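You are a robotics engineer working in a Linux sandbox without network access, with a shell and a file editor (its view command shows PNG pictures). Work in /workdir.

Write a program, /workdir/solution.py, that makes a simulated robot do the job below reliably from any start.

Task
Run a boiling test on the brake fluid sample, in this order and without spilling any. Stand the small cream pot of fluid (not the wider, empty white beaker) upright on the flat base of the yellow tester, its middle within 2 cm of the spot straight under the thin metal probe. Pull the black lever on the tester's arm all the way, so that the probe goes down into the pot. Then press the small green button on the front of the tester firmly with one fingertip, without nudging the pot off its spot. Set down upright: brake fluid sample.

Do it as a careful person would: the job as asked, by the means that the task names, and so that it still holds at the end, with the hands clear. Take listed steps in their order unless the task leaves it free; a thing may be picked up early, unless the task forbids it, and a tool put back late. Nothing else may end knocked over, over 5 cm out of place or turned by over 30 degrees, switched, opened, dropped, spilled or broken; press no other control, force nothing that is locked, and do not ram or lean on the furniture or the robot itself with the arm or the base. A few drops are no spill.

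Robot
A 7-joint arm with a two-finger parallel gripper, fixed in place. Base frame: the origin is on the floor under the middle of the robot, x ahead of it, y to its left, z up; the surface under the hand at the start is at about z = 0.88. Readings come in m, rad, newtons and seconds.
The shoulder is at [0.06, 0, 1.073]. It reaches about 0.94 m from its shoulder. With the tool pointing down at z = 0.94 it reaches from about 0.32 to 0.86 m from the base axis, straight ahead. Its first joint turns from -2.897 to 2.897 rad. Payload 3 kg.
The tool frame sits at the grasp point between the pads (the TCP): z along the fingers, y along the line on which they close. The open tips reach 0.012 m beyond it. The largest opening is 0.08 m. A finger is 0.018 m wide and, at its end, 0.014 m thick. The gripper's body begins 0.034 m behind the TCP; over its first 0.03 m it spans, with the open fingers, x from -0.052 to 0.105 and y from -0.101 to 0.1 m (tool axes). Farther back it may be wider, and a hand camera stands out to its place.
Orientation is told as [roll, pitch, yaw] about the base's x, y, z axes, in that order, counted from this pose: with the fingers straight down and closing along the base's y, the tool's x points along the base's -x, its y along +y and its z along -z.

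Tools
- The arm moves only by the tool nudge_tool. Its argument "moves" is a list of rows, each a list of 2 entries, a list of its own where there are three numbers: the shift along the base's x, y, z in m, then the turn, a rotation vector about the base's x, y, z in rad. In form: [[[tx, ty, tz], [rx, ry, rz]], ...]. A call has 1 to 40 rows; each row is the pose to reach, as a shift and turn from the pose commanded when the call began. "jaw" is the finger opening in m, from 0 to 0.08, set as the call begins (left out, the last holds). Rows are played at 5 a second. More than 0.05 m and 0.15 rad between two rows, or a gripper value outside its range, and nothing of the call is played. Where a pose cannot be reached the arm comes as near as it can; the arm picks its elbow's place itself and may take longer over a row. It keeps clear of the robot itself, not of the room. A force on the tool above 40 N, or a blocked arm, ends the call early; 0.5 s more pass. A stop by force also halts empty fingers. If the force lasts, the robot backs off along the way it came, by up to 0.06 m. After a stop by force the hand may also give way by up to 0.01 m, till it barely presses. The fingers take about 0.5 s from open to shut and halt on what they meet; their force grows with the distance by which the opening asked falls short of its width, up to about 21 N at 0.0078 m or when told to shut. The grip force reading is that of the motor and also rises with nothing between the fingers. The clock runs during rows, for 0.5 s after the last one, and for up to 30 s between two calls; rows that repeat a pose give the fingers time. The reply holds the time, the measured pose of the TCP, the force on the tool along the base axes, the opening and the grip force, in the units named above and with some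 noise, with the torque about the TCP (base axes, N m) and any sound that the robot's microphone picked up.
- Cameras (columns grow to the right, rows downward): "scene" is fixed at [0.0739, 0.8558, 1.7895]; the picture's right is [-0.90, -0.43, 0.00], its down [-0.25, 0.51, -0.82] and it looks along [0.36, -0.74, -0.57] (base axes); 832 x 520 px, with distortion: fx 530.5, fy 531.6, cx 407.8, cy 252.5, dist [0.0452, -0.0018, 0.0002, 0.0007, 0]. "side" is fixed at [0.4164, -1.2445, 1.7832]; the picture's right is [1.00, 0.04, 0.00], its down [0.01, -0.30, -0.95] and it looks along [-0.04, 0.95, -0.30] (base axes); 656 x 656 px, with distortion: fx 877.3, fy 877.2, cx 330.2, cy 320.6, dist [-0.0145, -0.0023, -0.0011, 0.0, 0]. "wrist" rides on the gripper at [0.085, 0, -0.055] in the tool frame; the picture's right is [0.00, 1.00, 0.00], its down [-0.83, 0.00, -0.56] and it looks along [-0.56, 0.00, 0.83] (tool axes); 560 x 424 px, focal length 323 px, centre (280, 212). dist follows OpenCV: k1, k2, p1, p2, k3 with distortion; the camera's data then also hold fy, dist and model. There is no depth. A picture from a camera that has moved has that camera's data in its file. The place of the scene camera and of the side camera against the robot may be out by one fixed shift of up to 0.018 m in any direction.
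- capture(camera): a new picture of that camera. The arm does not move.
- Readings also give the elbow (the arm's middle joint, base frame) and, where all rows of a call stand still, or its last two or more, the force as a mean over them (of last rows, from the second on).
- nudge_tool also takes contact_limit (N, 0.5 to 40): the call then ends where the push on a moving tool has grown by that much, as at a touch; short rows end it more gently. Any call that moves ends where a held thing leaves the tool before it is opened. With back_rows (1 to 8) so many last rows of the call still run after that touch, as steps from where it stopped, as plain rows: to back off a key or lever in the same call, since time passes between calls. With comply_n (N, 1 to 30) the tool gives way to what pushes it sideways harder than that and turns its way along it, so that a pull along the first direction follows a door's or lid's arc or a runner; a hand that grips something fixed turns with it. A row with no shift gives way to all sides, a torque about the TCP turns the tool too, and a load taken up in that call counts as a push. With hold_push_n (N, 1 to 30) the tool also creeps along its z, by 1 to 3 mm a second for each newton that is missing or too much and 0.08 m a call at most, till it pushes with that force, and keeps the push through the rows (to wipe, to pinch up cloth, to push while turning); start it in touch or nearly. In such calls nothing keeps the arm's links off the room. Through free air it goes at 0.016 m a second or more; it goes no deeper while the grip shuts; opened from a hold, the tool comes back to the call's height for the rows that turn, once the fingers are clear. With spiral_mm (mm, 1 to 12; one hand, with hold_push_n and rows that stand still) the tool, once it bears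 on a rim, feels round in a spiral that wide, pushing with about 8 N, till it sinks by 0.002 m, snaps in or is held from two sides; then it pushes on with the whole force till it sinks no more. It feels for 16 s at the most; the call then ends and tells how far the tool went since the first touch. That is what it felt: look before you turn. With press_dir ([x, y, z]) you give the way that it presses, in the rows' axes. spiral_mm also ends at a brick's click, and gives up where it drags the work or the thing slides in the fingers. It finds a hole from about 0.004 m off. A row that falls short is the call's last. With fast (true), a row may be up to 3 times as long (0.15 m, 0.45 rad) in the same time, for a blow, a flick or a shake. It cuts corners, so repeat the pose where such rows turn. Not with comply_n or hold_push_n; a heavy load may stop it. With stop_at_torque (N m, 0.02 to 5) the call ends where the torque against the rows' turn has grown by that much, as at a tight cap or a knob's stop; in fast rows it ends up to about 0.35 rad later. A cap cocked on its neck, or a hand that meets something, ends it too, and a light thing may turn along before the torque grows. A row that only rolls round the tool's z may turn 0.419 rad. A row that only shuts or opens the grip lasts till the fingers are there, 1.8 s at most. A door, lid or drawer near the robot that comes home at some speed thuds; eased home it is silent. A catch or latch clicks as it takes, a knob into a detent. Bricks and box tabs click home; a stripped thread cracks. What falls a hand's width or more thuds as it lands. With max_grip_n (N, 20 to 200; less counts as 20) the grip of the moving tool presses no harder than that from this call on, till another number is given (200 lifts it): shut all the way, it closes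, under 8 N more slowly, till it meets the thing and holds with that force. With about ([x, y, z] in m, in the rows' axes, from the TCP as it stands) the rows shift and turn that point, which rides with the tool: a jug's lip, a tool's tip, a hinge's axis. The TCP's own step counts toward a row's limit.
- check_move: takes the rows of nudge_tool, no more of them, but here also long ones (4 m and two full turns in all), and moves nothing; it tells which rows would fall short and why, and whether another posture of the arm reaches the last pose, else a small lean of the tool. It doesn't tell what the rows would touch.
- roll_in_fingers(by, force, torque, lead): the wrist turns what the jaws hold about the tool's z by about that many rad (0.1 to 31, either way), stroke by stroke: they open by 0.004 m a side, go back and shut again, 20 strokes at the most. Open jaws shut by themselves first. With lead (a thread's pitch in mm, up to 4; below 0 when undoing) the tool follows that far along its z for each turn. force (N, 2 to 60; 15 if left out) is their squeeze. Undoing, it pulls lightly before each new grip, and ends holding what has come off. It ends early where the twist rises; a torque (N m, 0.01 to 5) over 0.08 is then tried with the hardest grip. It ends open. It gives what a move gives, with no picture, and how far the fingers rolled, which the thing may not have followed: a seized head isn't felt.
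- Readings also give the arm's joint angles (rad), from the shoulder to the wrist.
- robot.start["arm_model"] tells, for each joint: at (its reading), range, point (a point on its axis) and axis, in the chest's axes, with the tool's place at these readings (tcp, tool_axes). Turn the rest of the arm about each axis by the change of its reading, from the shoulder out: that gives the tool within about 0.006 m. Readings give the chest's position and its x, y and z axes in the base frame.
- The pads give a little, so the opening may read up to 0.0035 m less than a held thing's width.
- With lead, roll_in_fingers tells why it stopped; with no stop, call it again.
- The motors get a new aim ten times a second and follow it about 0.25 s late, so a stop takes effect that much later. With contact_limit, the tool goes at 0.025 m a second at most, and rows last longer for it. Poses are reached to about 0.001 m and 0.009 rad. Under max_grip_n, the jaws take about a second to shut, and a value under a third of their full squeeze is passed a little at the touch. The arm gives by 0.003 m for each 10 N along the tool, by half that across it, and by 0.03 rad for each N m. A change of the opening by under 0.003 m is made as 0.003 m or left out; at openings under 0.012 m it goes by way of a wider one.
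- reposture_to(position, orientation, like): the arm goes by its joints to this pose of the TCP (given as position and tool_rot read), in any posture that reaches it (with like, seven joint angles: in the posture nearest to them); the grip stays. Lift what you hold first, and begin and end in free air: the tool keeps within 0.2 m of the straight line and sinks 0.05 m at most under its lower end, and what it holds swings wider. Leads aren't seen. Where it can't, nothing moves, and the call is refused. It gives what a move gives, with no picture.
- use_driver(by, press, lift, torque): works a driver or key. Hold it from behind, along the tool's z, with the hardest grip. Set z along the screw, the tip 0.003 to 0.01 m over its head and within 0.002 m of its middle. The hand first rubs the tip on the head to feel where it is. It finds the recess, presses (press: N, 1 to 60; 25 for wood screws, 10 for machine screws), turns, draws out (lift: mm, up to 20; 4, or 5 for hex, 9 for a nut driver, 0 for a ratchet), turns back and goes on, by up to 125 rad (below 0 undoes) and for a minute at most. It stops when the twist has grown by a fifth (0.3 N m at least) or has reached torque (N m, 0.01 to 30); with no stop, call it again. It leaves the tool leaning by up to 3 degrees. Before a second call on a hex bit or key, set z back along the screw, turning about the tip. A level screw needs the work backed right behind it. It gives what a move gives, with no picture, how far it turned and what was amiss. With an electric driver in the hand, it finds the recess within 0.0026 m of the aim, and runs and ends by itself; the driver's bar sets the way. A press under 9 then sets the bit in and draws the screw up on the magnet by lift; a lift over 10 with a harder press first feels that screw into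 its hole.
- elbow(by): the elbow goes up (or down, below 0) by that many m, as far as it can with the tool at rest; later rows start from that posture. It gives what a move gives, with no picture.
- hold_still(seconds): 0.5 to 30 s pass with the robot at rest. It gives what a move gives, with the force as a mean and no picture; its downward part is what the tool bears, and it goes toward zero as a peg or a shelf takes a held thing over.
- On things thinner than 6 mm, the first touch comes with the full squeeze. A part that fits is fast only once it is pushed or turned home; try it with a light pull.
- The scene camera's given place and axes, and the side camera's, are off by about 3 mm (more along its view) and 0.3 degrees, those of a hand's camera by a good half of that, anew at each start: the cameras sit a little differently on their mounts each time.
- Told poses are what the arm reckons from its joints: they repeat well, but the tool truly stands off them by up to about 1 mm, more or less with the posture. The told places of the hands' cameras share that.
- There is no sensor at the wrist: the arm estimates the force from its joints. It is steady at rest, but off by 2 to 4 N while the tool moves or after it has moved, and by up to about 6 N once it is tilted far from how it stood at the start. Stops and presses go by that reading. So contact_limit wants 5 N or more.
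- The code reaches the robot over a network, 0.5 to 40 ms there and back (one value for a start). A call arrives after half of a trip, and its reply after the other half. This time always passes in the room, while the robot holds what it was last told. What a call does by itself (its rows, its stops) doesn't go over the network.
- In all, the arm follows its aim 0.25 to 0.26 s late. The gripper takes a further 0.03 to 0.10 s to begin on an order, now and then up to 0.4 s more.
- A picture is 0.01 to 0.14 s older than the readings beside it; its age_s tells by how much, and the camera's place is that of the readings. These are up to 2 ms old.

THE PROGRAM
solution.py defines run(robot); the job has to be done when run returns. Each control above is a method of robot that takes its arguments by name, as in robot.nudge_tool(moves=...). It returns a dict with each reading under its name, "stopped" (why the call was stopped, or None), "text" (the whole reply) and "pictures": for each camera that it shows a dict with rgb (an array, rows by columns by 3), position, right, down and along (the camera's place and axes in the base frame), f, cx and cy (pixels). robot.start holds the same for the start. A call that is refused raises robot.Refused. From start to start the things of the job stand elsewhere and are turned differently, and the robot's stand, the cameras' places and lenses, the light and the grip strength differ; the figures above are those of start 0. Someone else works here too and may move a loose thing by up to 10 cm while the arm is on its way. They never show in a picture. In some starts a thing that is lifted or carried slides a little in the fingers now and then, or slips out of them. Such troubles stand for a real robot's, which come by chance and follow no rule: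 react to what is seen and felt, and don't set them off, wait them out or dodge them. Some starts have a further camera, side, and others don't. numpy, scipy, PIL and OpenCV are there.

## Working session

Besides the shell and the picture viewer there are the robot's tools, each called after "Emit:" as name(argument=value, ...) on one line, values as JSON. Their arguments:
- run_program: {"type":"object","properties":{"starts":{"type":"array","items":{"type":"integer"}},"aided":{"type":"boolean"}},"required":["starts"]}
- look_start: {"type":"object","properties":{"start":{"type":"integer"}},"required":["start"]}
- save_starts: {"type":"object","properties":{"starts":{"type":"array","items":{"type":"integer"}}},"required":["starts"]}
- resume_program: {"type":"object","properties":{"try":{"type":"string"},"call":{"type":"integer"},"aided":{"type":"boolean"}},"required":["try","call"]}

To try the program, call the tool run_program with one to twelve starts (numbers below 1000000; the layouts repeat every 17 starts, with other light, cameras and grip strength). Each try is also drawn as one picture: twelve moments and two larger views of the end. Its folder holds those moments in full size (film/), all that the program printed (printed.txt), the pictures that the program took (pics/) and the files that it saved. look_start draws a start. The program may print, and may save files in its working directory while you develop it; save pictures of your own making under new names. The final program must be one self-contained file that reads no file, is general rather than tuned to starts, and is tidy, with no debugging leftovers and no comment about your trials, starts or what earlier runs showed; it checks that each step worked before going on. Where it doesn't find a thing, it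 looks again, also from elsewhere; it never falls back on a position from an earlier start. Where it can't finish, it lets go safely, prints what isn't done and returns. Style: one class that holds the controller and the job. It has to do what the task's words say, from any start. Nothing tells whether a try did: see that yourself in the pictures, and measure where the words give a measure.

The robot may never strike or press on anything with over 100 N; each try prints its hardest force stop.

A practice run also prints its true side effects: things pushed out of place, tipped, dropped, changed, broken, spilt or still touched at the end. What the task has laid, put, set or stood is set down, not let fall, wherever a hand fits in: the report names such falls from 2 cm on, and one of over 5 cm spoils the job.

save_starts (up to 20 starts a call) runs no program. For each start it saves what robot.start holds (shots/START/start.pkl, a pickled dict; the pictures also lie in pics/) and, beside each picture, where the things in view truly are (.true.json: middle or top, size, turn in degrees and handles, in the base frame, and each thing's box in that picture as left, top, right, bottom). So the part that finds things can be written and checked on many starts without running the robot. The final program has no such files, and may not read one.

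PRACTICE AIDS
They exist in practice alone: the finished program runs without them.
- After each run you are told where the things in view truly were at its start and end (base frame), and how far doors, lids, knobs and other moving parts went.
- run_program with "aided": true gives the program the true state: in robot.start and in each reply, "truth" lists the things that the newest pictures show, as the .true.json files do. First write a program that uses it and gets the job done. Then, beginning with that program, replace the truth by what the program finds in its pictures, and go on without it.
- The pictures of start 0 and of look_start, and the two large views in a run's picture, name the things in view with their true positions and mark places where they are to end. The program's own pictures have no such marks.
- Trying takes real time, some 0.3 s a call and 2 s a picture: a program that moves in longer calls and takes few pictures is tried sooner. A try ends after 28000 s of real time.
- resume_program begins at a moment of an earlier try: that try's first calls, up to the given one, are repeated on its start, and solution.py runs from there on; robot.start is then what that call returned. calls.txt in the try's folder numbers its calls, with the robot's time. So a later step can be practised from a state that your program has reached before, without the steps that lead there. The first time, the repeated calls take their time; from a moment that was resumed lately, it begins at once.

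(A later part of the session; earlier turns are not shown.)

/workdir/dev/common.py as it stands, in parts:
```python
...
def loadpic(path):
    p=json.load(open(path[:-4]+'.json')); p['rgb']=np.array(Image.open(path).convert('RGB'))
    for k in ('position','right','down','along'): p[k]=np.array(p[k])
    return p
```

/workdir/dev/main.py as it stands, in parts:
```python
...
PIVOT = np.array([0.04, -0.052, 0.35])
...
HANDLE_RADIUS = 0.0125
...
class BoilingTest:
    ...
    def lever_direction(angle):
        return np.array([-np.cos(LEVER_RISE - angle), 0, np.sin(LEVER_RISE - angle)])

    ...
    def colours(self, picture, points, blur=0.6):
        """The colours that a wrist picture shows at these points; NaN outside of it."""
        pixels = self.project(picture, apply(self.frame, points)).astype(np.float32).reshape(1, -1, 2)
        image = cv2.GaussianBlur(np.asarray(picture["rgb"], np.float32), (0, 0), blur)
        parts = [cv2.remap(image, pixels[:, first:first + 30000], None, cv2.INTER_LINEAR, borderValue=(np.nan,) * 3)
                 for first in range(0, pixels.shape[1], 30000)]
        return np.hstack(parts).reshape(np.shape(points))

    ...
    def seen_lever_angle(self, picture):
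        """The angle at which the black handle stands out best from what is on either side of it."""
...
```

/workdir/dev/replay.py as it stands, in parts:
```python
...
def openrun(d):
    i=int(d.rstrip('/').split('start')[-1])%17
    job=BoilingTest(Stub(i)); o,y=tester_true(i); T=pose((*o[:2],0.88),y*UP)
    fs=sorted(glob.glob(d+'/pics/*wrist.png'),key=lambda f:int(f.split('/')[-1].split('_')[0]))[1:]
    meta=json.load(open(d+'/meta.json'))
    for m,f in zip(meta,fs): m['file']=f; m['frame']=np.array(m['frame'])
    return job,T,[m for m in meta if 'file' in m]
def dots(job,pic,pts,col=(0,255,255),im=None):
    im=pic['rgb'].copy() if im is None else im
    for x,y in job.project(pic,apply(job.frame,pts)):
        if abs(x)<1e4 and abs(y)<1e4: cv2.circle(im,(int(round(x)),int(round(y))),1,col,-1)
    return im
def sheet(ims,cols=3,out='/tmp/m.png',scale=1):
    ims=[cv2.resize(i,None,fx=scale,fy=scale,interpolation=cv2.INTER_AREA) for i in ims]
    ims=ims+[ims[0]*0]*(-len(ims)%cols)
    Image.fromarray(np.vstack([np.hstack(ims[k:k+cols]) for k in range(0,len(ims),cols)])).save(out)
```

View /workdir/runs/010_start14/film.png

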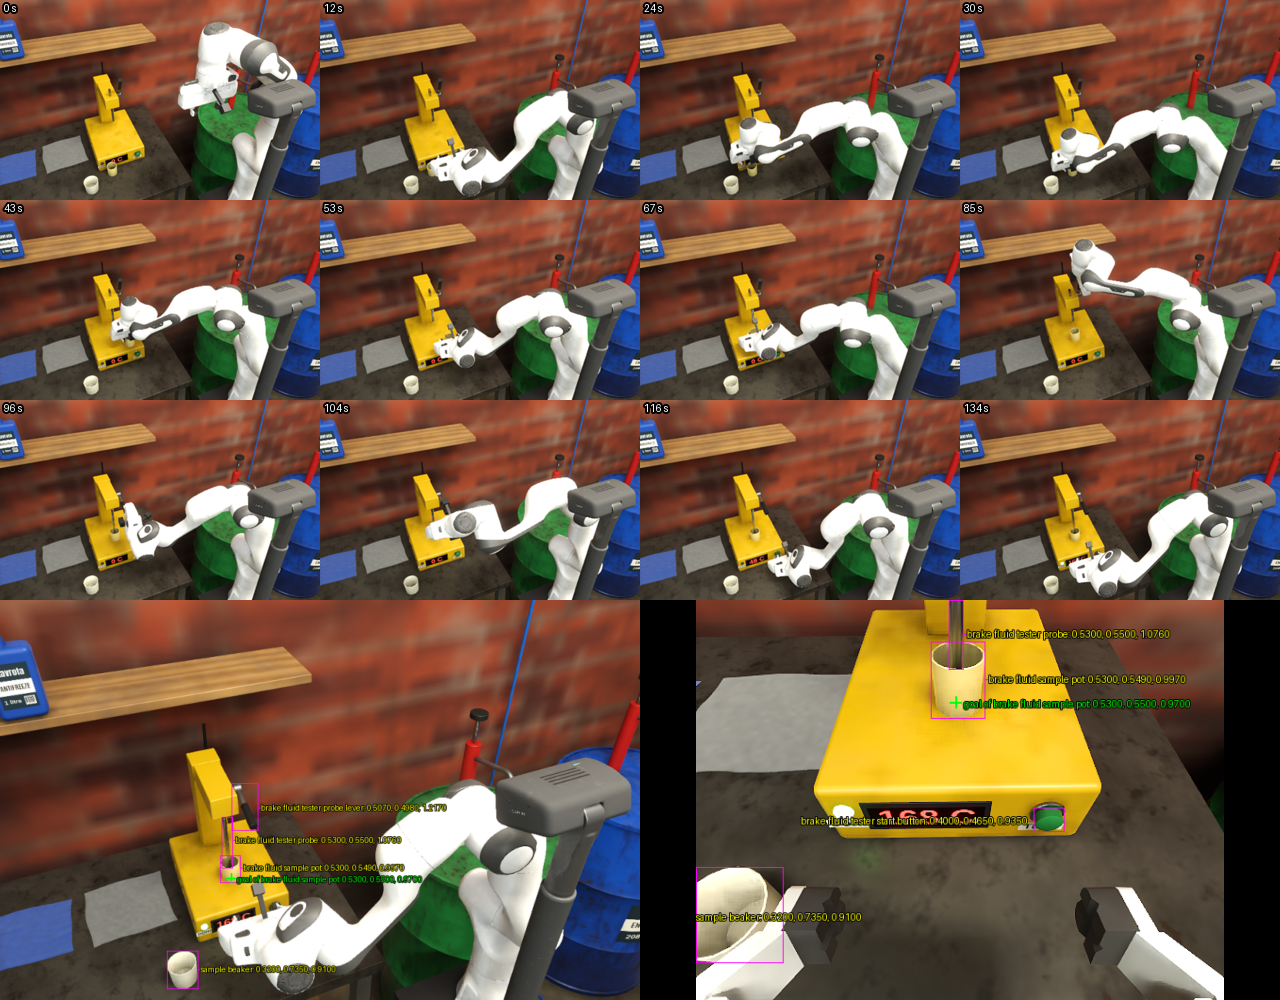

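Emit:
run_program(starts=[19,20,21,22,23,24,26,27,28,29,30,31], aided=true)

```text
start 19: the program ran to its end; ended at 110 s after 61 calls; force stops 0; side effects: none; picture: runs/011_start19/film.png
truly, at the start (base frame, m): brake fluid sample pot middle [0.439, 0.454, 0.908], turned -11.0 degrees; brake fluid tester seat top [0.63, 0.45, 0.97], turned -90.0 degrees; brake fluid tester probe lever middle [0.641, 0.398, 1.288], turned to 0.0 degrees (shut 0.0, open 75.0); brake fluid tester start button middle [0.5, 0.365, 0.935], slid to -0.0 (shut 0.0, open 0.004)
truly, at the end (base frame, m): brake fluid sample pot middle [0.632, 0.451, 0.997], turned -11.0 degrees; brake fluid tester seat top [0.63, 0.45, 0.97], turned -90.0 degrees; brake fluid tester probe lever middle [0.607, 0.398, 1.217], turned to 74.5 degrees (shut 0.0, open 75.0); brake fluid tester start button middle [0.5, 0.365, 0.935], slid to -0.0 (shut 0.0, open 0.004); brake fluid tester probe middle [0.63, 0.45, 1.076], slid to 0.1213 (shut 0.0, open 0.122); sample beaker middle [0.42, 0.761, 0.91], turned 0.0 degrees
truly, parts that move: brake fluid tester probe lever turns from 0 (shut) to 75 (open) degrees: 0 at the start, 0 to 74.5 on the way, 74.5 at the end; brake fluid tester start button slides from 0 (shut) to 4 (open) mm: -0 at the start, -0 to 3.9 on the way, -0 at the end; brake fluid tester probe slides from 0 (shut) to 122 (open) mm: 0 at the start, 0 to 121.3 on the way, 121.3 at the end
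Done: the pot stands under the lowered probe and the test has run.
{'survey': 2, 'pick_pot': 1, 'carry_pot': 1}

start 20: the program ran to its end; ended at 111 s after 61 calls; force stops 0; side effects: none; picture: runs/011_start20/film.png
truly, at the start (base frame, m): brake fluid sample pot middle [0.38, 0.517, 0.908], turned 27.0 degrees; brake fluid tester seat top [0.63, 0.35, 0.97], turned -90.0 degrees; brake fluid tester probe lever middle [0.641, 0.298, 1.288], turned to 0.0 degrees (shut 0.0, open 75.0); brake fluid tester start button middle [0.5, 0.265, 0.935], slid to -0.0 (shut 0.0, open 0.004)
truly, at the end (base frame, m): brake fluid sample pot middle [0.631, 0.35, 0.997], turned 26.0 degrees; brake fluid tester seat top [0.63, 0.35, 0.97], turned -90.0 degrees; brake fluid tester probe lever middle [0.607, 0.298, 1.217], turned to 74.5 degrees (shut 0.0, open 75.0); brake fluid tester start button middle [0.5, 0.265, 0.935], slid to -0.0 (shut 0.0, open 0.004); brake fluid tester probe middle [0.63, 0.35, 1.076], slid to 0.1213 (shut 0.0, open 0.122); sample beaker middle [0.42, 0.632, 0.91], turned 0.0 degrees
truly, parts that move: brake fluid tester probe lever turns from 0 (shut) to 75 (open) degrees: 0 at the start, 0 to 74.6 on the way, 74.5 at the end; brake fluid tester start button slides from 0 (shut) to 4 (open) mm: -0 at the start, -0 to 4 on the way, -0 at the end; brake fluid tester probe slides from 0 (shut) to 122 (open) mm: 0 at the start, 0 to 121.3 on the way, 121.3 at the end
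Done: the pot stands under the lowered probe and the test has run.
{'survey': 2, 'pick_pot': 1, 'carry_pot': 1}

start 21: the program ran to its end; ended at 115 s after 61 calls; force stops 0; side effects: none; picture: runs/011_start21/film.png
truly, at the start (base frame, m): brake fluid sample pot middle [0.479, 0.528, 0.908], turned 76.0 degrees; brake fluid tester seat top [0.63, 0.35, 0.97], turned -90.0 degrees; brake fluid tester probe lever middle [0.641, 0.298, 1.288], turned to 0.0 degrees (shut 0.0, open 75.0); brake fluid tester start button middle [0.5, 0.265, 0.935], slid to -0.0 (shut 0.0, open 0.004)
truly, at the end (base frame, m): brake fluid sample pot middle [0.632, 0.352, 0.997], turned 80.0 degrees; brake fluid tester seat top [0.63, 0.35, 0.97], turned -90.0 degrees; brake fluid tester probe lever middle [0.607, 0.298, 1.217], turned to 74.5 degrees (shut 0.0, open 75.0); brake fluid tester start button middle [0.5, 0.265, 0.935], slid to -0.0 (shut 0.0, open 0.004); brake fluid tester probe middle [0.63, 0.35, 1.076], slid to 0.1213 (shut 0.0, open 0.122); sample beaker middle [0.451, 0.7, 0.91], turned 0.0 degrees
truly, parts that move: brake fluid tester probe lever turns from 0 (shut) to 75 (open) degrees: 0 at the start, 0 to 74.6 on the way, 74.5 at the end; brake fluid tester start button slides from 0 (shut) to 4 (open) mm: -0 at the start, -0 to 4 on the way, -0 at the end; brake fluid tester probe slides from 0 (shut) to 122 (open) mm: 0 at the start, 0 to 121.3 on the way, 121.3 at the end
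Done: the pot stands under the lowered probe and the test has run.
{'survey': 2, 'pick_pot': 1, 'carry_pot': 1}

start 22: the program ran to its end; ended at 109 s after 61 calls; force stops 0; side effects: none; picture: runs/011_start22/film.png
truly, at the start (base frame, m): brake fluid sample pot middle [0.56, 0.007, 0.908], turned 8.0 degrees; brake fluid tester seat top [0.728, -0.162, 0.97], turned -135.0 degrees; brake fluid tester probe lever middle [0.699, -0.207, 1.288], turned to 0.0 degrees (shut 0.0, open 75.0); brake fluid tester start button middle [0.576, -0.13, 0.935], slid to -0.0 (shut 0.0, open 0.004)
truly, at the end (base frame, m): brake fluid sample pot middle [0.729, -0.163, 0.997], turned 8.0 degrees; brake fluid tester seat top [0.728, -0.162, 0.97], turned -135.0 degrees; brake fluid tester probe lever middle [0.675, -0.183, 1.217], turned to 74.5 degrees (shut 0.0, open 75.0); brake fluid tester start button middle [0.576, -0.13, 0.935], slid to -0.0 (shut 0.0, open 0.004); brake fluid tester probe middle [0.728, -0.162, 1.076], slid to 0.1213 (shut 0.0, open 0.122); sample beaker middle [0.716, 0.122, 0.91], turned -45.0 degrees
truly, parts that move: brake fluid tester probe lever turns from 0 (shut) to 75 (open) degrees: 0 at the start, 0 to 74.5 on the way, 74.5 at the end; brake fluid tester start button slides from 0 (shut) to 4 (open) mm: -0 at the start, -0 to 4 on the way, -0 at the end; brake fluid tester probe slides from 0 (shut) to 122 (open) mm: 0 at the start, 0 to 121.3 on the way, 121.3 at the end
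Done: the pot stands under the lowered probe and the test has run.
{'survey': 2, 'pick_pot': 1, 'carry_pot': 1}

start 23: the program ran to its end; ended at 120 s after 67 calls; force stops 0; side effects: none; picture: runs/011_start23/film.png
truly, at the start (base frame, m): brake fluid sample pot middle [0.406, 0.606, 0.908], turned 117.0 degrees; brake fluid tester seat top [0.58, 0.4, 0.97], turned -90.0 degrees; brake fluid tester probe lever middle [0.591, 0.348, 1.288], turned to 0.0 degrees (shut 0.0, open 75.0); brake fluid tester start button middle [0.45, 0.315, 0.935], slid to -0.0 (shut 0.0, open 0.004)
truly, at the end (base frame, m): brake fluid sample pot middle [0.582, 0.4, 0.997], turned 109.0 degrees; brake fluid tester seat top [0.58, 0.4, 0.97], turned -90.0 degrees; brake fluid tester probe lever middle [0.557, 0.348, 1.217], turned to 74.5 degrees (shut 0.0, open 75.0); brake fluid tester start button middle [0.45, 0.315, 0.935], slid to -0.0 (shut 0.0, open 0.004); brake fluid tester probe middle [0.58, 0.4, 1.076], slid to 0.1213 (shut 0.0, open 0.122)
truly, parts that move: brake fluid tester probe lever turns from 0 (shut) to 75 (open) degrees: 0 at the start, 0 to 74.6 on the way, 74.5 at the end; brake fluid tester start button slides from 0 (shut) to 4 (open) mm: -0 at the start, -0 to 4 on the way, -0 at the end; brake fluid tester probe slides from 0 (shut) to 122 (open) mm: 0 at the start, 0 to 121.3 on the way, 121.3 at the end
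Done: the pot stands under the lowered probe and the test has run.
{'survey': 2, 'pick_pot': 1, 'carry_pot': 1}

start 24: the program ran to its end; ended at 112 s after 61 calls; force stops 0; side effects: none; picture: runs/011_start24/film.png
truly, at the start (base frame, m): brake fluid sample pot middle [0.373, -0.477, 0.908], turned 68.0 degrees; brake fluid tester seat top [0.35, -0.63, 0.97], turned 180.0 degrees; brake fluid tester probe lever middle [0.298, -0.641, 1.288], turned to 0.0 degrees (shut 0.0, open 75.0); brake fluid tester start button middle [0.265, -0.5, 0.935], slid to -0.0 (shut 0.0, open 0.004)
truly, at the end (base frame, m): brake fluid sample pot middle [0.349, -0.631, 0.997], turned 68.0 degrees; brake fluid tester seat top [0.35, -0.63, 0.97], turned 180.0 degrees; brake fluid tester probe lever middle [0.298, -0.607, 1.217], turned to 74.5 degrees (shut 0.0, open 75.0); brake fluid tester start button middle [0.265, -0.5, 0.935], slid to -0.0 (shut 0.0, open 0.004); brake fluid tester probe middle [0.35, -0.63, 1.076], slid to 0.1213 (shut 0.0, open 0.122); sample beaker middle [0.579, -0.42, 0.91], turned -90.0 degrees
truly, parts that move: brake fluid tester probe lever turns from 0 (shut) to 75 (open) degrees: 0 at the start, 0 to 74.5 on the way, 74.5 at the end; brake fluid tester start button slides from 0 (shut) to 4 (open) mm: -0 at the start, -0 to 3.7 on the way, -0 at the end; brake fluid tester probe slides from 0 (shut) to 122 (open) mm: 0 at the start, 0 to 121.3 on the way, 121.3 at the end
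Done: the pot stands under the lowered probe and the test has run.
{'survey': 2, 'pick_pot': 1, 'carry_pot': 1}

start 26: the program ran to its end; ended at 110 s after 61 calls; force stops 0; side effects: none; picture: runs/011_start26/film.png
truly, at the start (base frame, m): brake fluid sample pot middle [0.475, 0.403, 0.908], turned 137.0 degrees; brake fluid tester seat top [0.63, 0.45, 0.97], turned -90.0 degrees; brake fluid tester probe lever middle [0.641, 0.398, 1.288], turned to 0.0 degrees (shut 0.0, open 75.0); brake fluid tester start button middle [0.5, 0.365, 0.935], slid to -0.0 (shut 0.0, open 0.004)
truly, at the end (base frame, m): brake fluid sample pot middle [0.631, 0.45, 0.997], turned 145.0 degrees; brake fluid tester seat top [0.63, 0.45, 0.97], turned -90.0 degrees; brake fluid tester probe lever middle [0.607, 0.398, 1.217], turned to 74.5 degrees (shut 0.0, open 75.0); brake fluid tester start button middle [0.5, 0.365, 0.935], slid to -0.0 (shut 0.0, open 0.004); brake fluid tester probe middle [0.63, 0.45, 1.076], slid to 0.1213 (shut 0.0, open 0.122); sample beaker middle [0.42, 0.707, 0.91], turned 0.0 degrees
truly, parts that move: brake fluid tester probe lever turns from 0 (shut) to 75 (open) degrees: 0 at the start, 0 to 74.5 on the way, 74.5 at the end; brake fluid tester start button slides from 0 (shut) to 4 (open) mm: -0 at the start, -0 to 4 on the way, -0 at the end; brake fluid tester probe slides from 0 (shut) to 122 (open) mm: 0 at the start, 0 to 121.3 on the way, 121.3 at the end
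Done: the pot stands under the lowered probe and the test has run.
{'survey': 2, 'pick_pot': 1, 'carry_pot': 1}

start 27: the program ran to its end; ended at 141 s after 78 calls; force stops 0; side effects: none; picture: runs/011_start27/film.png
truly, at the start (base frame, m): brake fluid sample pot middle [0.392, 0.524, 0.908], turned -128.0 degrees; brake fluid tester seat top [0.58, 0.4, 0.97], turned -90.0 degrees; brake fluid tester probe lever middle [0.591, 0.348, 1.288], turned to 0.0 degrees (shut 0.0, open 75.0); brake fluid tester start button middle [0.45, 0.315, 0.935], slid to -0.0 (shut 0.0, open 0.004)
truly, at the end (base frame, m): brake fluid sample pot middle [0.581, 0.399, 0.997], turned -82.0 degrees; brake fluid tester seat top [0.58, 0.4, 0.97], turned -90.0 degrees; brake fluid tester probe lever middle [0.557, 0.348, 1.217], turned to 74.5 degrees (shut 0.0, open 75.0); brake fluid tester start button middle [0.45, 0.315, 0.935], slid to -0.0 (shut 0.0, open 0.004); brake fluid tester probe middle [0.58, 0.4, 1.076], slid to 0.1212 (shut 0.0, open 0.122); sample beaker middle [0.37, 0.616, 0.91], turned 0.0 degrees
truly, parts that move: brake fluid tester probe lever turns from 0 (shut) to 75 (open) degrees: 0 at the start, 0 to 74.5 on the way, 74.5 at the end; brake fluid tester start button slides from 0 (shut) to 4 (open) mm: -0 at the start, -0 to 4 on the way, -0 at the end; brake fluid tester probe slides from 0 (shut) to 122 (open) mm: 0 at the start, 0 to 121.2 on the way, 121.2 at the end
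Done: the pot stands under the lowered probe and the test has run.
{'survey': 2, 'pick_pot': 2, 'carry_pot': 2}

start 28: the program ran to its end; ended at 116 s after 67 calls; force stops 0; side effects: none; picture: runs/011_start28/film.png
truly, at the start (base frame, m): brake fluid sample pot middle [0.327, 0.628, 0.908], turned -97.0 degrees; brake fluid tester seat top [0.58, 0.4, 0.97], turned -90.0 degrees; brake fluid tester probe lever middle [0.591, 0.348, 1.288], turned to 0.0 degrees (shut 0.0, open 75.0); brake fluid tester start button middle [0.45, 0.315, 0.935], slid to -0.0 (shut 0.0, open 0.004)
truly, at the end (base frame, m): brake fluid sample pot middle [0.581, 0.401, 0.997], turned -98.0 degrees; brake fluid tester seat top [0.58, 0.4, 0.97], turned -90.0 degrees; brake fluid tester probe lever middle [0.557, 0.348, 1.217], turned to 74.5 degrees (shut 0.0, open 75.0); brake fluid tester start button middle [0.45, 0.315, 0.935], slid to -0.0 (shut 0.0, open 0.004); brake fluid tester probe middle [0.58, 0.4, 1.076], slid to 0.1213 (shut 0.0, open 0.122)
truly, parts that move: brake fluid tester probe lever turns from 0 (shut) to 75 (open) degrees: 0 at the start, 0 to 74.6 on the way, 74.5 at the end; brake fluid tester start button slides from 0 (shut) to 4 (open) mm: -0 at the start, -0 to 4 on the way, -0 at the end; brake fluid tester probe slides from 0 (shut) to 122 (open) mm: 0 at the start, 0 to 121.3 on the way, 121.3 at the end
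Done: the pot stands under the lowered probe and the test has run.
{'survey': 2, 'pick_pot': 1, 'carry_pot': 1}

start 29: the program ran to its end; ended at 88 s after 52 calls; force stops 2, the hardest at 42 N; side effects: none; picture: runs/011_start29/film.png
truly, at the start (base frame, m): brake fluid sample pot middle [0.534, 0.35, 0.908], turned -75.0 degrees; brake fluid tester seat top [0.5, 0.58, 0.97], turned 0.0 degrees; brake fluid tester probe lever middle [0.552, 0.591, 1.288], turned to 0.0 degrees (shut 0.0, open 75.0); brake fluid tester start button middle [0.585, 0.45, 0.935], slid to -0.0 (shut 0.0, open 0.004); sealed antifreeze bottle middle [0.121, 0.736, 1.585], turned 1.0 degrees; contact spray can middle [0.0, 0.742, 1.602], turned -14.0 degrees
truly, at the end (base frame, m): brake fluid sample pot middle [0.501, 0.58, 0.998], turned -119.0 degrees; brake fluid tester seat top [0.5, 0.58, 0.97], turned 0.0 degrees; brake fluid tester probe lever middle [0.552, 0.591, 1.288], turned to 0.0 degrees (shut 0.0, open 75.0); brake fluid tester start button middle [0.585, 0.45, 0.935], slid to -0.0 (shut 0.0, open 0.004); brake fluid tester probe middle [0.5, 0.58, 1.197], slid to 0.0 (shut 0.0, open 0.122)
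truly, parts that move: brake fluid tester probe lever turns from 0 (shut) to 75 (open) degrees: 0 at the start, 0 to 0 on the way, 0 at the end; brake fluid tester start button slides from 0 (shut) to 4 (open) mm: -0 at the start, -0 to -0 on the way, -0 at the end; brake fluid tester probe slides from 0 (shut) to 122 (open) mm: 0 at the start, 0 to 0 on the way, 0 at the end
Stopped: the lever does not go all the way down. Not done: pull the lever; press the button; see the test through.
{'survey': 1, 'pick_pot': 1, 'carry_pot': 1}

start 30: the program ran to its end; ended at 118 s after 66 calls; force stops 0; side effects: none; picture: runs/011_start30/film.png
truly, at the start (base frame, m): brake fluid sample pot middle [0.348, 0.656, 0.908], turned -79.0 degrees; brake fluid tester seat top [0.58, 0.4, 0.97], turned -90.0 degrees; brake fluid tester probe lever middle [0.591, 0.348, 1.288], turned to 0.0 degrees (shut 0.0, open 75.0); brake fluid tester start button middle [0.45, 0.315, 0.935], slid to -0.0 (shut 0.0, open 0.004)
truly, at the end (base frame, m): brake fluid sample pot middle [0.581, 0.401, 0.997], turned -79.0 degrees; brake fluid tester seat top [0.58, 0.4, 0.97], turned -90.0 degrees; brake fluid tester probe lever middle [0.557, 0.348, 1.217], turned to 74.5 degrees (shut 0.0, open 75.0); brake fluid tester start button middle [0.45, 0.315, 0.935], slid to -0.0 (shut 0.0, open 0.004); brake fluid tester probe middle [0.58, 0.4, 1.076], slid to 0.1212 (shut 0.0, open 0.122)
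truly, parts that move: brake fluid tester probe lever turns from 0 (shut) to 75 (open) degrees: 0 at the start, 0 to 74.5 on the way, 74.5 at the end; brake fluid tester start button slides from 0 (shut) to 4 (open) mm: -0 at the start, -0 to 4 on the way, -0 at the end; brake fluid tester probe slides from 0 (shut) to 122 (open) mm: 0 at the start, 0 to 121.2 on the way, 121.2 at the end
Done: the pot stands under the lowered probe and the test has run.
{'survey': 2, 'pick_pot': 1, 'carry_pot': 1}

start 31: the program ran to its end; ended at 134 s after 78 calls; force stops 0; side effects: none; picture: runs/011_start31/film.png
truly, at the start (base frame, m): brake fluid sample pot middle [0.379, 0.616, 0.908], turned -175.0 degrees; brake fluid tester seat top [0.53, 0.55, 0.97], turned -90.0 degrees; brake fluid tester probe lever middle [0.541, 0.498, 1.288], turned to 0.0 degrees (shut 0.0, open 75.0); brake fluid tester start button middle [0.4, 0.465, 0.935], slid to -0.0 (shut 0.0, open 0.004)
truly, at the end (base frame, m): brake fluid sample pot middle [0.531, 0.55, 0.997], turned -174.0 degrees; brake fluid tester seat top [0.53, 0.55, 0.97], turned -90.0 degrees; brake fluid tester probe lever middle [0.507, 0.498, 1.217], turned to 74.5 degrees (shut 0.0, open 75.0); brake fluid tester start button middle [0.4, 0.465, 0.935], slid to -0.0 (shut 0.0, open 0.004); brake fluid tester probe middle [0.53, 0.55, 1.076], slid to 0.1212 (shut 0.0, open 0.122); sample beaker middle [0.32, 0.735, 0.91], turned 0.0 degrees
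truly, parts that move: brake fluid tester probe lever turns from 0 (shut) to 75 (open) degrees: 0 at the start, 0 to 74.5 on the way, 74.5 at the end; brake fluid tester start button slides from 0 (shut) to 4 (open) mm: -0 at the start, -0 to 4 on the way, -0 at the end; brake fluid tester probe slides from 0 (shut) to 122 (open) mm: 0 at the start, 0 to 121.2 on the way, 121.2 at the end
Done: the pot stands under the lowered probe and the test has run.
{'reposture': 1, 'survey': 2, 'pick_pot': 2, 'carry_pot': 2}
```

```bash
cd /workdir && python dev/summ.py 011
```

```text
19 fit 2 [0.0024 0.0004] -0.17 rim+ 0.85 rim- None gripF [2] w ['0.022'] swingF [4, 12] 9 lev [1.5, 74.5]   heard ['click'] 
20 fit 2 [0.0003 0.0016] 0.25 rim+ 0.89 rim- None gripF [3] w ['0.022'] swingF [9, 16] 9 lev [1.0, 74.0]   heard ['click'] 
21 fit 2 [-0.0003  0.0025] -0.7 rim+ 0.74 rim- None gripF [3] w ['0.022'] swingF [6, 14] 9 lev [-0.5, 74.5]   heard ['click'] 
22 fit 2 [ 0.0021 -0.0005] -0.27 rim+ 0.93 rim- None gripF [2] w ['0.022'] swingF [4, 11] 9 lev [1.5, 74.5]   heard ['click'] 
23 fit 2 [ 0.001 -0.   ] -0.16 rim+ 0.66 rim- 0.36 gripF [5] w ['0.0219'] swingF [8, 18] 9 lev [1.5, 75.0]   heard ['click'] 
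24 fit 2 [0.0003 0.0002] -0.15 rim+ 0.89 rim- None gripF [3] w ['0.022'] swingF [2, 10] 9 lev [1.0, 74.5]   heard ['click'] 
26 fit 2 [0.0012 0.0021] -0.13 rim+ 0.9 rim- None gripF [2] w ['0.022'] swingF [4, 12] 9 lev [0.5, 73.5]   heard ['click'] 
27 fit 2 [-0.0011 -0.0009] -0.37 rim+ 0.7 rim- None gripF [3] w ['0.0218'] swingF [13, 21] 9 lev [1.0, 73.5]   heard ['click'] 
28 fit 2 [0.001  0.0022] 0.12 rim+ 0.77 rim- 0.38 gripF [3] w ['0.0218'] swingF [6, 17] 9 lev [1.5, 73.5]   heard ['click'] 
29 fit 2 [0.0002 0.    ] -0.05 rim+ 0.77 rim- None gripF [] w [] swingF [] 0 lev [17.0, 0.5, 17.0, 0.5, 17.5, 0.5]  ['pull_lever:the force on the tool changed by as much', 'pull_lever:the force on the tool passed its limit a', 'pull_lever:the force on the tool changed by as much', 'pull_lever:the force on the tool changed by as much', 'pull_lever:the force on the tool passed its limit a'] heard [] 
30 fit 2 [-0.      0.0005] 0.04 rim+ 0.87 rim- 0.36 gripF [3] w ['0.0219'] swingF [5, 14] 8 lev [1.0, 73.0]   heard ['click'] 
31 fit 2 [0.0031 0.0018] 0.17 rim+ 0.64 rim- None gripF [3] w ['0.0218'] swingF [7, 16] 8 lev [1.0, 73.5]   heard ['click'] 
```

```bash
cd /workdir && grep -v capture runs/011_start29/log.txt | sed -E 's/ q \[[^]]*\]//; s/nudge //; s/ pot \[[^]]*\] [0-9]+//' | cut -c1-250 | sed -n '/pull_lever/,$p' | head -14; cat > /tmp/a.py <<'E'
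import sys; sys.path.insert(0,'/workdir/dev')
from replay import *
ims=[]
for d in ['011_start29','009_start12','010_start17']:
    job,T,meta=openrun('/workdir/runs/'+d)
    ms=[m for m in meta if 'pull_lever' in m['who']][:2]
    for m in ms:
        pic=loadpic(m['file']); job.frame=m['frame']
        a=job.seen_lever_angle(pic)
        pts=[PIVOT+r*job.lever_direction(a)+s*HANDLE_RADIUS*job.lever_direction(a+np.pi/2) for r in np.linspace(.08,.13,12) for s in(-1,1)]
        ims.append(dots(job,pic,np.array(pts)))
sheet([ims[i] for i in (0,2,4,1,3,5)])
E
python /tmp/a.py
```

```text
61.7 travel<approach<pull_lever 29 {'jaw': 0.08} p [-0.0445, -0.0512, 0.5201] F [1.1, 0.9, 2.5] w 0.0801
  lever seen 17.0 hand 0.0
63.2 travel<pull_lever 3 {} p [-0.0893, -0.051, 0.4875] F [-0.7, 3.3, 2.4] w 0.0801
66.0 pull_lever 15 {'contact_limit': 8} p [-0.0609, -0.0516, 0.4575] F [0.6, 2.5, 4.4] w 0.0801 stopped in row 11: the force on the tool changed by as much as was asked; the commanded pose now lies on the row's line, as far along as the tool got
67.0 pull_lever 3 {'jaw': 0.08} p [-0.0565, -0.0527, 0.4574] F [0.4, 3.7, 5.9] w 0.0801 stops so far: 1, the hardest at 42 N stopped in row 3: the force on the tool passed its limit at 42 N (the readings are from after the stop); the commanded pose i
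68.3 travel<pull_lever 4 {} p [-0.0906, -0.0532, 0.4852] F [0.6, 2.8, 2.4] w 0.0801 stops so far: 1, the hardest at 42 N
  lever seen 0.5 hand 17.0
71.1 travel<approach<pull_lever 5 {'jaw': 0.08} p [-0.0465, -0.0524, 0.5173] F [1.0, 2.3, 2.3] w 0.0801 stops so far: 1, the hardest at 42 N
  lever seen 17.0 hand 0.5
72.8 travel<pull_lever 3 {} p [-0.0912, -0.0527, 0.4857] F [0.1, 2.3, 2.9] w 0.0801 stops so far: 1, the hardest at 42 N
75.5 pull_lever 15 {'contact_limit': 8} p [-0.0628, -0.0526, 0.4572] F [-0.2, 1.0, 2.4] w 0.0801 stops so far: 1, the hardest at 42 N stopped in row 11: the force on the tool changed by as much as was asked; the commanded pose now lies on the row's l
76.8 pull_lever 4 {'jaw': 0.08} p [-0.0598, -0.0541, 0.456] F [-6.3, -27.8, 24.9] w 0.0791 stops so far: 1, the hardest at 42 N
78.3 travel<pull_lever 5 {} p [-0.0908, -0.0515, 0.4869] F [1.2, 1.3, 3.1] w 0.0801 stops so far: 1, the hardest at 42 N
  lever seen 0.5 hand 17.0
```

View /tmp/m.png

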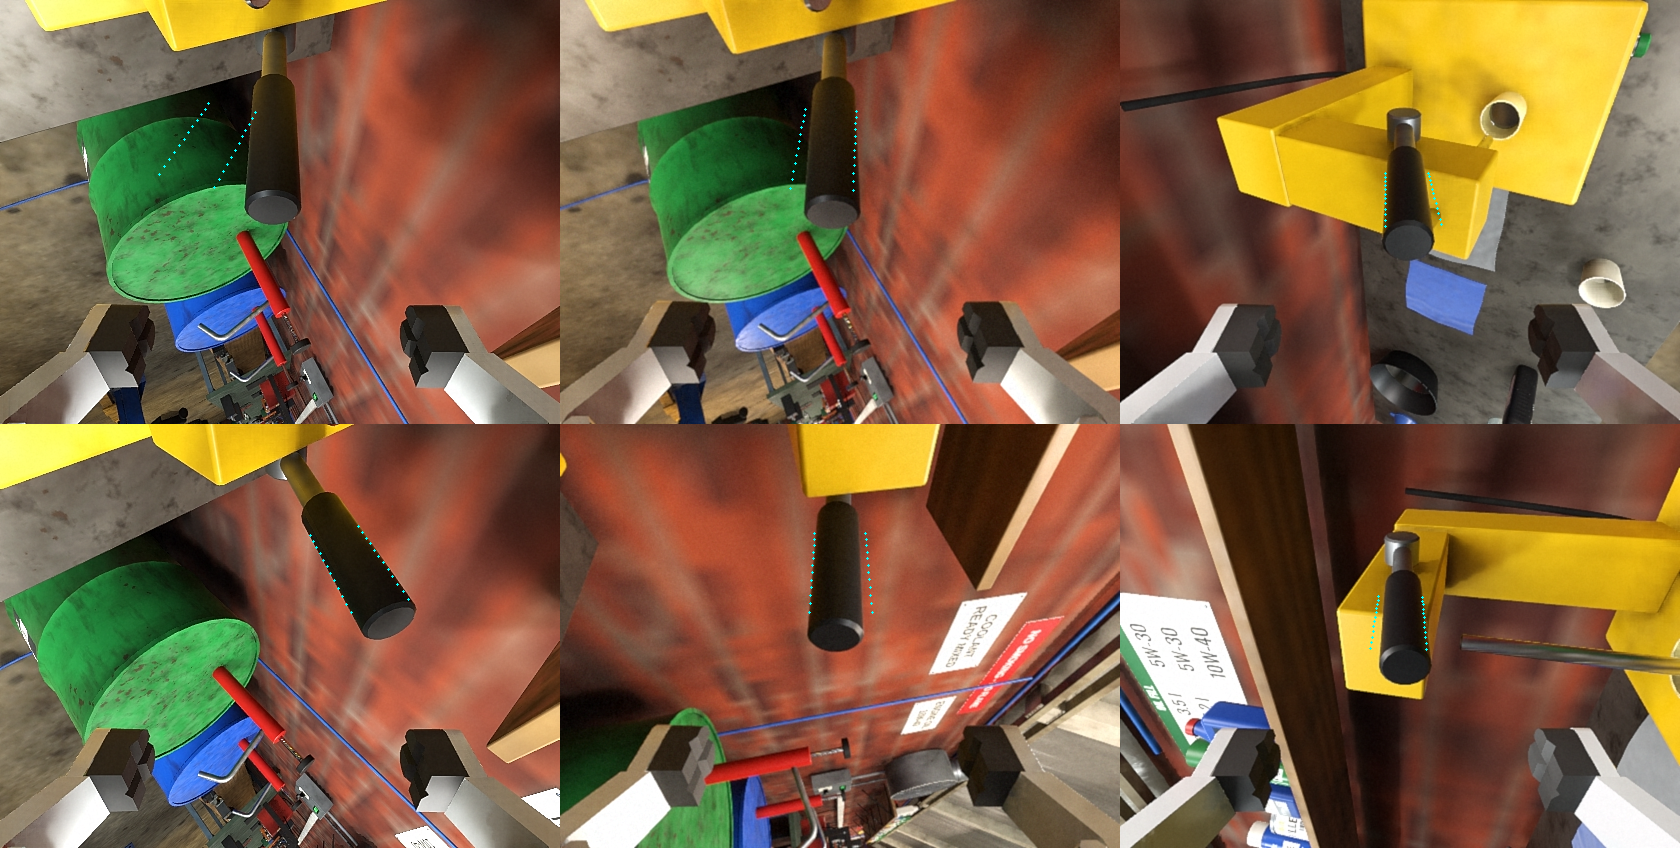

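```bash
cd /workdir && cat > /tmp/a.py <<'E'
import sys; sys.path.insert(0,'/workdir/dev')
from replay import *
R=0.011
def s_a(job,pic,angles):
    out=[]
    for angle in angles:
        line = PIVOT + np.linspace(0.07, 0.135, 14)[:, None] * job.lever_direction(angle)
        across = R * np.array([-1.25, -0.75, 0, 0.75, 1.25])
        rgb = job.colours(pic, line[:, None] + across[:, None] * job.lever_direction(angle + np.pi / 2))
        lg=np.log(rgb+20)
        inner=lg[:,1:4]
        e1=np.tanh(np.abs(lg[:,0]-lg[:,1]).max(-1)/0.5); e2=np.tanh(np.abs(lg[:,4]-lg[:,3]).max(-1)/0.5)
        f1=np.tanh((lg[:,0]-lg[:,1]).max(-1)/0.5); f2=np.tanh((lg[:,4]-lg[:,3]).max(-1)/0.5)
        black=(rgb[:,1:4].max((1,2))<100)&(np.ptp(rgb[:,1:4],axis=2).max(1)<35)
        out.append([np.nansum(np.minimum(e1,e2)),np.nansum(np.minimum(f1,f2)),np.nansum(np.minimum(f1,f2)*black),np.nansum((f1+f2)/2*black),np.nansum(np.minimum(e1,e2)*black)])
    return np.array(out)/14
A=np.arange(-5,81,0.5); res=[]
for d in sorted(glob.glob('/workdir/runs/0*')):
    try: job,T,meta=openrun(d)
    except Exception as e: continue
    for m in meta:
        if 'pull_lever' not in m['who']: continue
        tr=m['truth'].get('brake fluid tester probe lever')
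        if not tr: continue
        pic=loadpic(m['file']); job.frame=m['frame']
        S=s_a(job,pic,np.radians(A)); near=np.abs(A-tr['now'])<6
        res.append((d.split('/')[-1],tr['now'],S[near].max(0),S[~near].max(0),A[S.argmax(0)]-tr['now']))
import pickle; pickle.dump(res,open('/tmp/res.pkl','wb'))
P=np.array([r[2] for r in res]); N=np.array([r[3] for r in res]); E=np.array([r[4] for r in res])
print(len(res)); print('min true',P.min(0)); print('max false',N.max(0)); print('min margin',(P-N).min(0)); print('err',E.min(0),E.max(0),E.mean(0))
for r in res:
    if r[2][2]<0.7: print(r)
E
python /tmp/a.py
```

```text
63
min true [0.8819 0.2333 0.0283 0.0698 0.0686]
max false [0.6218 0.2388 0.1725 0.3598 0.3363]
min margin [ 0.3183  0.0206 -0.1053  0.0088  0.0096]
err [-2. -5. -2. -2. -2.] [ 2.5  2.  18.   2.   2.5] [-0.2619 -0.5794  0.4286 -0.0476 -0.0238]
('009_start12', 0.0, array([0.8819, 0.2891, 0.1249, 0.2681, 0.4962], dtype=float32), array([0.3737, 0.1163, 0.116 , 0.2288, 0.326 ], dtype=float32), array([2.5, 0. , 1. , 2. , 2.5]))
('009_start2', 0.0, array([0.9341, 0.9341, 0.2397, 0.2612, 0.2397], dtype=float32), array([0.3294, 0.1328, 0.068 , 0.1029, 0.0777], dtype=float32), array([-1., -1.,  0.,  0.,  0.]))
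('009_start3', 0.0, array([0.9411, 0.9411, 0.1122, 0.1268, 0.1122], dtype=float32), array([0.3403, 0.1725, 0.0753, 0.0997, 0.0754], dtype=float32), array([-0.5, -0.5,  0. ,  0. ,  0. ]))
('009_start7', 0.0, array([0.9345, 0.9345, 0.172 , 0.1917, 0.172 ], dtype=float32), array([0.367 , 0.1116, 0.0717, 0.1029, 0.0746], dtype=float32), array([0., 0., 1., 1., 1.]))
('009_start9', 0.0, array([0.9344, 0.9344, 0.369 , 0.3964, 0.369 ], dtype=float32), array([0.4217, 0.153 , 0.0781, 0.0979, 0.0781], dtype=float32), array([0. , 0. , 0.5, 0.5, 0.5]))
('010_start10', 0.0, array([0.9283, 0.9283, 0.1761, 0.1942, 0.1761], dtype=float32), array([0.3451, 0.1095, 0.072 , 0.1032, 0.0766], dtype=float32), array([2. , 2. , 1.5, 1.5, 1.5]))
('010_start11', 0.0, array([0.9411, 0.9411, 0.4328, 0.4642, 0.4328], dtype=float32), array([0.3785, 0.119 , 0.0626, 0.0765, 0.0797], dtype=float32), array([-2. , -2. , -1.5, -1.5, -1.5]))
('010_start13', 0.0, array([0.9477, 0.9477, 0.1746, 0.1936, 0.1746], dtype=float32), array([0.4118, 0.1462, 0.073 , 0.1009, 0.0792], dtype=float32), array([-1., -1.,  0.,  0.,  0.]))
('010_start14', 0.0, array([0.9471, 0.9471, 0.121 , 0.1311, 0.121 ], dtype=float32), array([0.3943, 0.0949, 0.0886, 0.1087, 0.0967], dtype=float32), array([-1. , -1. , -0.5, -0.5, -0.5]))
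('010_start15', 0.0, array([0.9293, 0.9293, 0.1821, 0.1969, 0.1821], dtype=float32), array([0.3613, 0.1361, 0.0668, 0.0908, 0.075 ], dtype=float32), array([-1., -1.,  0.,  0.,  0.]))
('010_start16', 0.0, array([0.9503, 0.9503, 0.1721, 0.1923, 0.1721], dtype=float32), array([0.3598, 0.111 , 0.0659, 0.1012, 0.0714], dtype=float32), array([-0.5, -0.5,  0.5,  0.5,  0.5]))
('010_start17', 0.0, array([0.946 , 0.946 , 0.1323, 0.1371, 0.1323], dtype=float32), array([0.3744, 0.1385, 0.0253, 0.0489, 0.0335], dtype=float32), array([1.5, 1.5, 1.5, 1.5, 1.5]))
('010_start18', 0.0, array([0.9377, 0.9377, 0.1671, 0.1892, 0.1671], dtype=float32), array([0.3761, 0.1591, 0.0357, 0.0529, 0.049 ], dtype=float32), array([-1. , -1. , -0.5, -0.5, -0.5]))
('010_start25', 0.0, array([0.9103, 0.9103, 0.1004, 0.1207, 0.1004], dtype=float32), array([0.3365, 0.1275, 0.0807, 0.1023, 0.0877], dtype=float32), array([1.5, 1.5, 1.5, 1.5, 1.5]))
('010_start4', 0.0, array([0.9376, 0.9376, 0.103 , 0.1221, 0.103 ], dtype=float32), array([0.3435, 0.1555, 0.0849, 0.0996, 0.0862], dtype=float32), array([-1.5, -1.5, -1. , -1. , -1. ]))
('010_start5', 0.0, array([0.9424, 0.9424, 0.4282, 0.4608, 0.4282], dtype=float32), array([0.357 , 0.1533, 0.0689, 0.0943, 0.0938], dtype=float32), array([-1. , -1. , -0.5, -0.5, -0.5]))
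('010_start6', 0.0, array([0.9529, 0.9529, 0.5116, 0.5387, 0.5116], dtype=float32), array([0.3403, 0.1414, 0.0773, 0.1073, 0.0773], dtype=float32), array([-0.5, -0.5,  0.5,  0.5,  0.5]))
('011_start19', 0.0, array([0.9221, 0.9221, 0.1696, 0.1905, 0.1696], dtype=float32), array([0.3634, 0.1389, 0.077 , 0.1064, 0.077 ], dtype=float32), array([1.5, 1.5, 1.5, 1.5, 1.5]))
('011_start20', 0.0, array([0.9451, 0.9451, 0.1258, 0.1336, 0.1258], dtype=float32), array([0.3903, 0.1328, 0.0048, 0.0528, 0.0334], dtype=float32), array([-0.5, -0.5, -0.5, -0.5, -0.5]))
('011_start21', 0.0, array([0.952 , 0.9316, 0.1753, 0.1934, 0.1753], dtype=float32), array([0.3292, 0.1484, 0.0727, 0.0771, 0.0727], dtype=float32), array([-1.5, -1. ,  0. ,  0. ,  0. ]))
('011_start22', 0.0, array([0.9301, 0.9301, 0.1715, 0.1916, 0.1715], dtype=float32), array([0.4304, 0.1444, 0.0783, 0.0958, 0.0783], dtype=float32), array([-0.5, -0.5,  0.5,  0.5,  0.5]))
('011_start23', 0.0, array([0.9486, 0.9486, 0.1268, 0.1339, 0.1268], dtype=float32), array([0.3929, 0.123 , 0.0719, 0.103 , 0.0719], dtype=float32), array([0., 0., 0., 0., 0.]))
('011_start24', 0.0, array([0.9408, 0.9408, 0.1658, 0.1888, 0.1658], dtype=float32), array([0.3291, 0.1189, 0.0848, 0.1093, 0.0897], dtype=float32), array([-0.5, -0.5,  0. ,  0. ,  0. ]))
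('011_start26', 0.0, array([0.9483, 0.9483, 0.1763, 0.1943, 0.1763], dtype=float32), array([0.4174, 0.1544, 0.0701, 0.0928, 0.0722], dtype=float32), array([-1., -1.,  0.,  0.,  0.]))
('011_start26', 74.5, array([0.9477, 0.947 , 0.6038, 0.617 , 0.6038], dtype=float32), array([0.5048, 0.2388, 0.    , 0.    , 0.    ], dtype=float32), array([-2. , -2. , -1.5, -1.5, -1.5]))
('011_start27', 0.0, array([0.9363, 0.9363, 0.0686, 0.0698, 0.0686], dtype=float32), array([0.3264, 0.1326, 0.059 , 0.061 , 0.059 ], dtype=float32), array([-0.5, -0.5,  0. ,  0. ,  0. ]))
('011_start28', 0.0, array([0.9216, 0.9216, 0.1693, 0.1907, 0.1693], dtype=float32), array([0.366 , 0.1569, 0.0792, 0.1037, 0.0892], dtype=float32), array([0., 0., 1., 1., 1.]))
('011_start29', 0.0, array([0.9106, 0.2333, 0.0672, 0.2785, 0.6374], dtype=float32), array([0.3766, 0.2127, 0.1725, 0.2447, 0.3108], dtype=float32), array([ 2. , -0.5, 18. ,  1.5,  2. ]))
('011_start29', 0.0, array([0.8876, 0.408 , 0.1571, 0.2928, 0.6313], dtype=float32), array([0.3269, 0.211 , 0.1559, 0.2377, 0.303 ], dtype=float32), array([2. , 0. , 0.5, 1.5, 2. ]))
('011_start29', 0.0, array([0.9021, 0.247 , 0.0283, 0.2675, 0.6403], dtype=float32), array([0.4017, 0.1474, 0.123 , 0.2234, 0.3363], dtype=float32), array([ 2. , -5. , 18. ,  1.5,  2. ]))
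('011_start30', 0.0, array([0.9364, 0.9364, 0.1832, 0.198 , 0.1832], dtype=float32), array([0.3788, 0.1156, 0.0925, 0.1101, 0.1024], dtype=float32), array([-1., -1.,  0.,  0.,  0.]))
('011_start31', 0.0, array([0.9555, 0.9555, 0.1665, 0.189 , 0.1665], dtype=float32), array([0.35  , 0.147 , 0.0726, 0.0917, 0.0735], dtype=float32), array([-0.5, -0.5,  0.5,  0.5,  0.5]))
('011_start31', 74.5, array([0.9334, 0.9318, 0.5304, 0.543 , 0.5304], dtype=float32), array([0.4753, 0.2213, 0.    , 0.    , 0.    ], dtype=float32), array([-1.5, -2. , -2. , -2. , -2. ]))
```

```bash
cd /workdir && python - <<'E'
s=open('/tmp/a.py').read()
a=s.index("        lg=np.log"); b=s.index("    return np.array(out)")
s=s[:a]+'''        st=np.tanh(2*np.abs(np.diff(np.log(rgb+20),axis=1)).max(-1))
        e=np.minimum(st[:,0],st[:,3]); u=np.minimum(st[:,1],st[:,2]); mid=rgb[:,2].max(-1)
        out.append([np.nansum(e),np.nansum(e*(mid<130)),np.nansum(e-u/2),14*np.percentile(np.nan_to_num(e),25),14*np.percentile(np.nan_to_num(e)*(mid<130),25)])
'''+s[b:]
s=s.replace("if r[2][2]<0.7","if r[2][0]<0.7")
open('/tmp/a.py','w').write(s)
E
python /tmp/a.py
```

```text
63
min true [0.8819 0.8819 0.6009 0.8374 0.8374]
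max false [0.6218 0.5027 0.5394 0.4761 0.4179]
min margin [0.3183 0.4421 0.1428 0.4574 0.5364]
err [-2.  -2.  -2.  -2.5 -2.5] [2.5 2.5 2.5 2.5 2.5] [-0.2619 -0.2619  0.0873 -0.1667 -0.1667]
```

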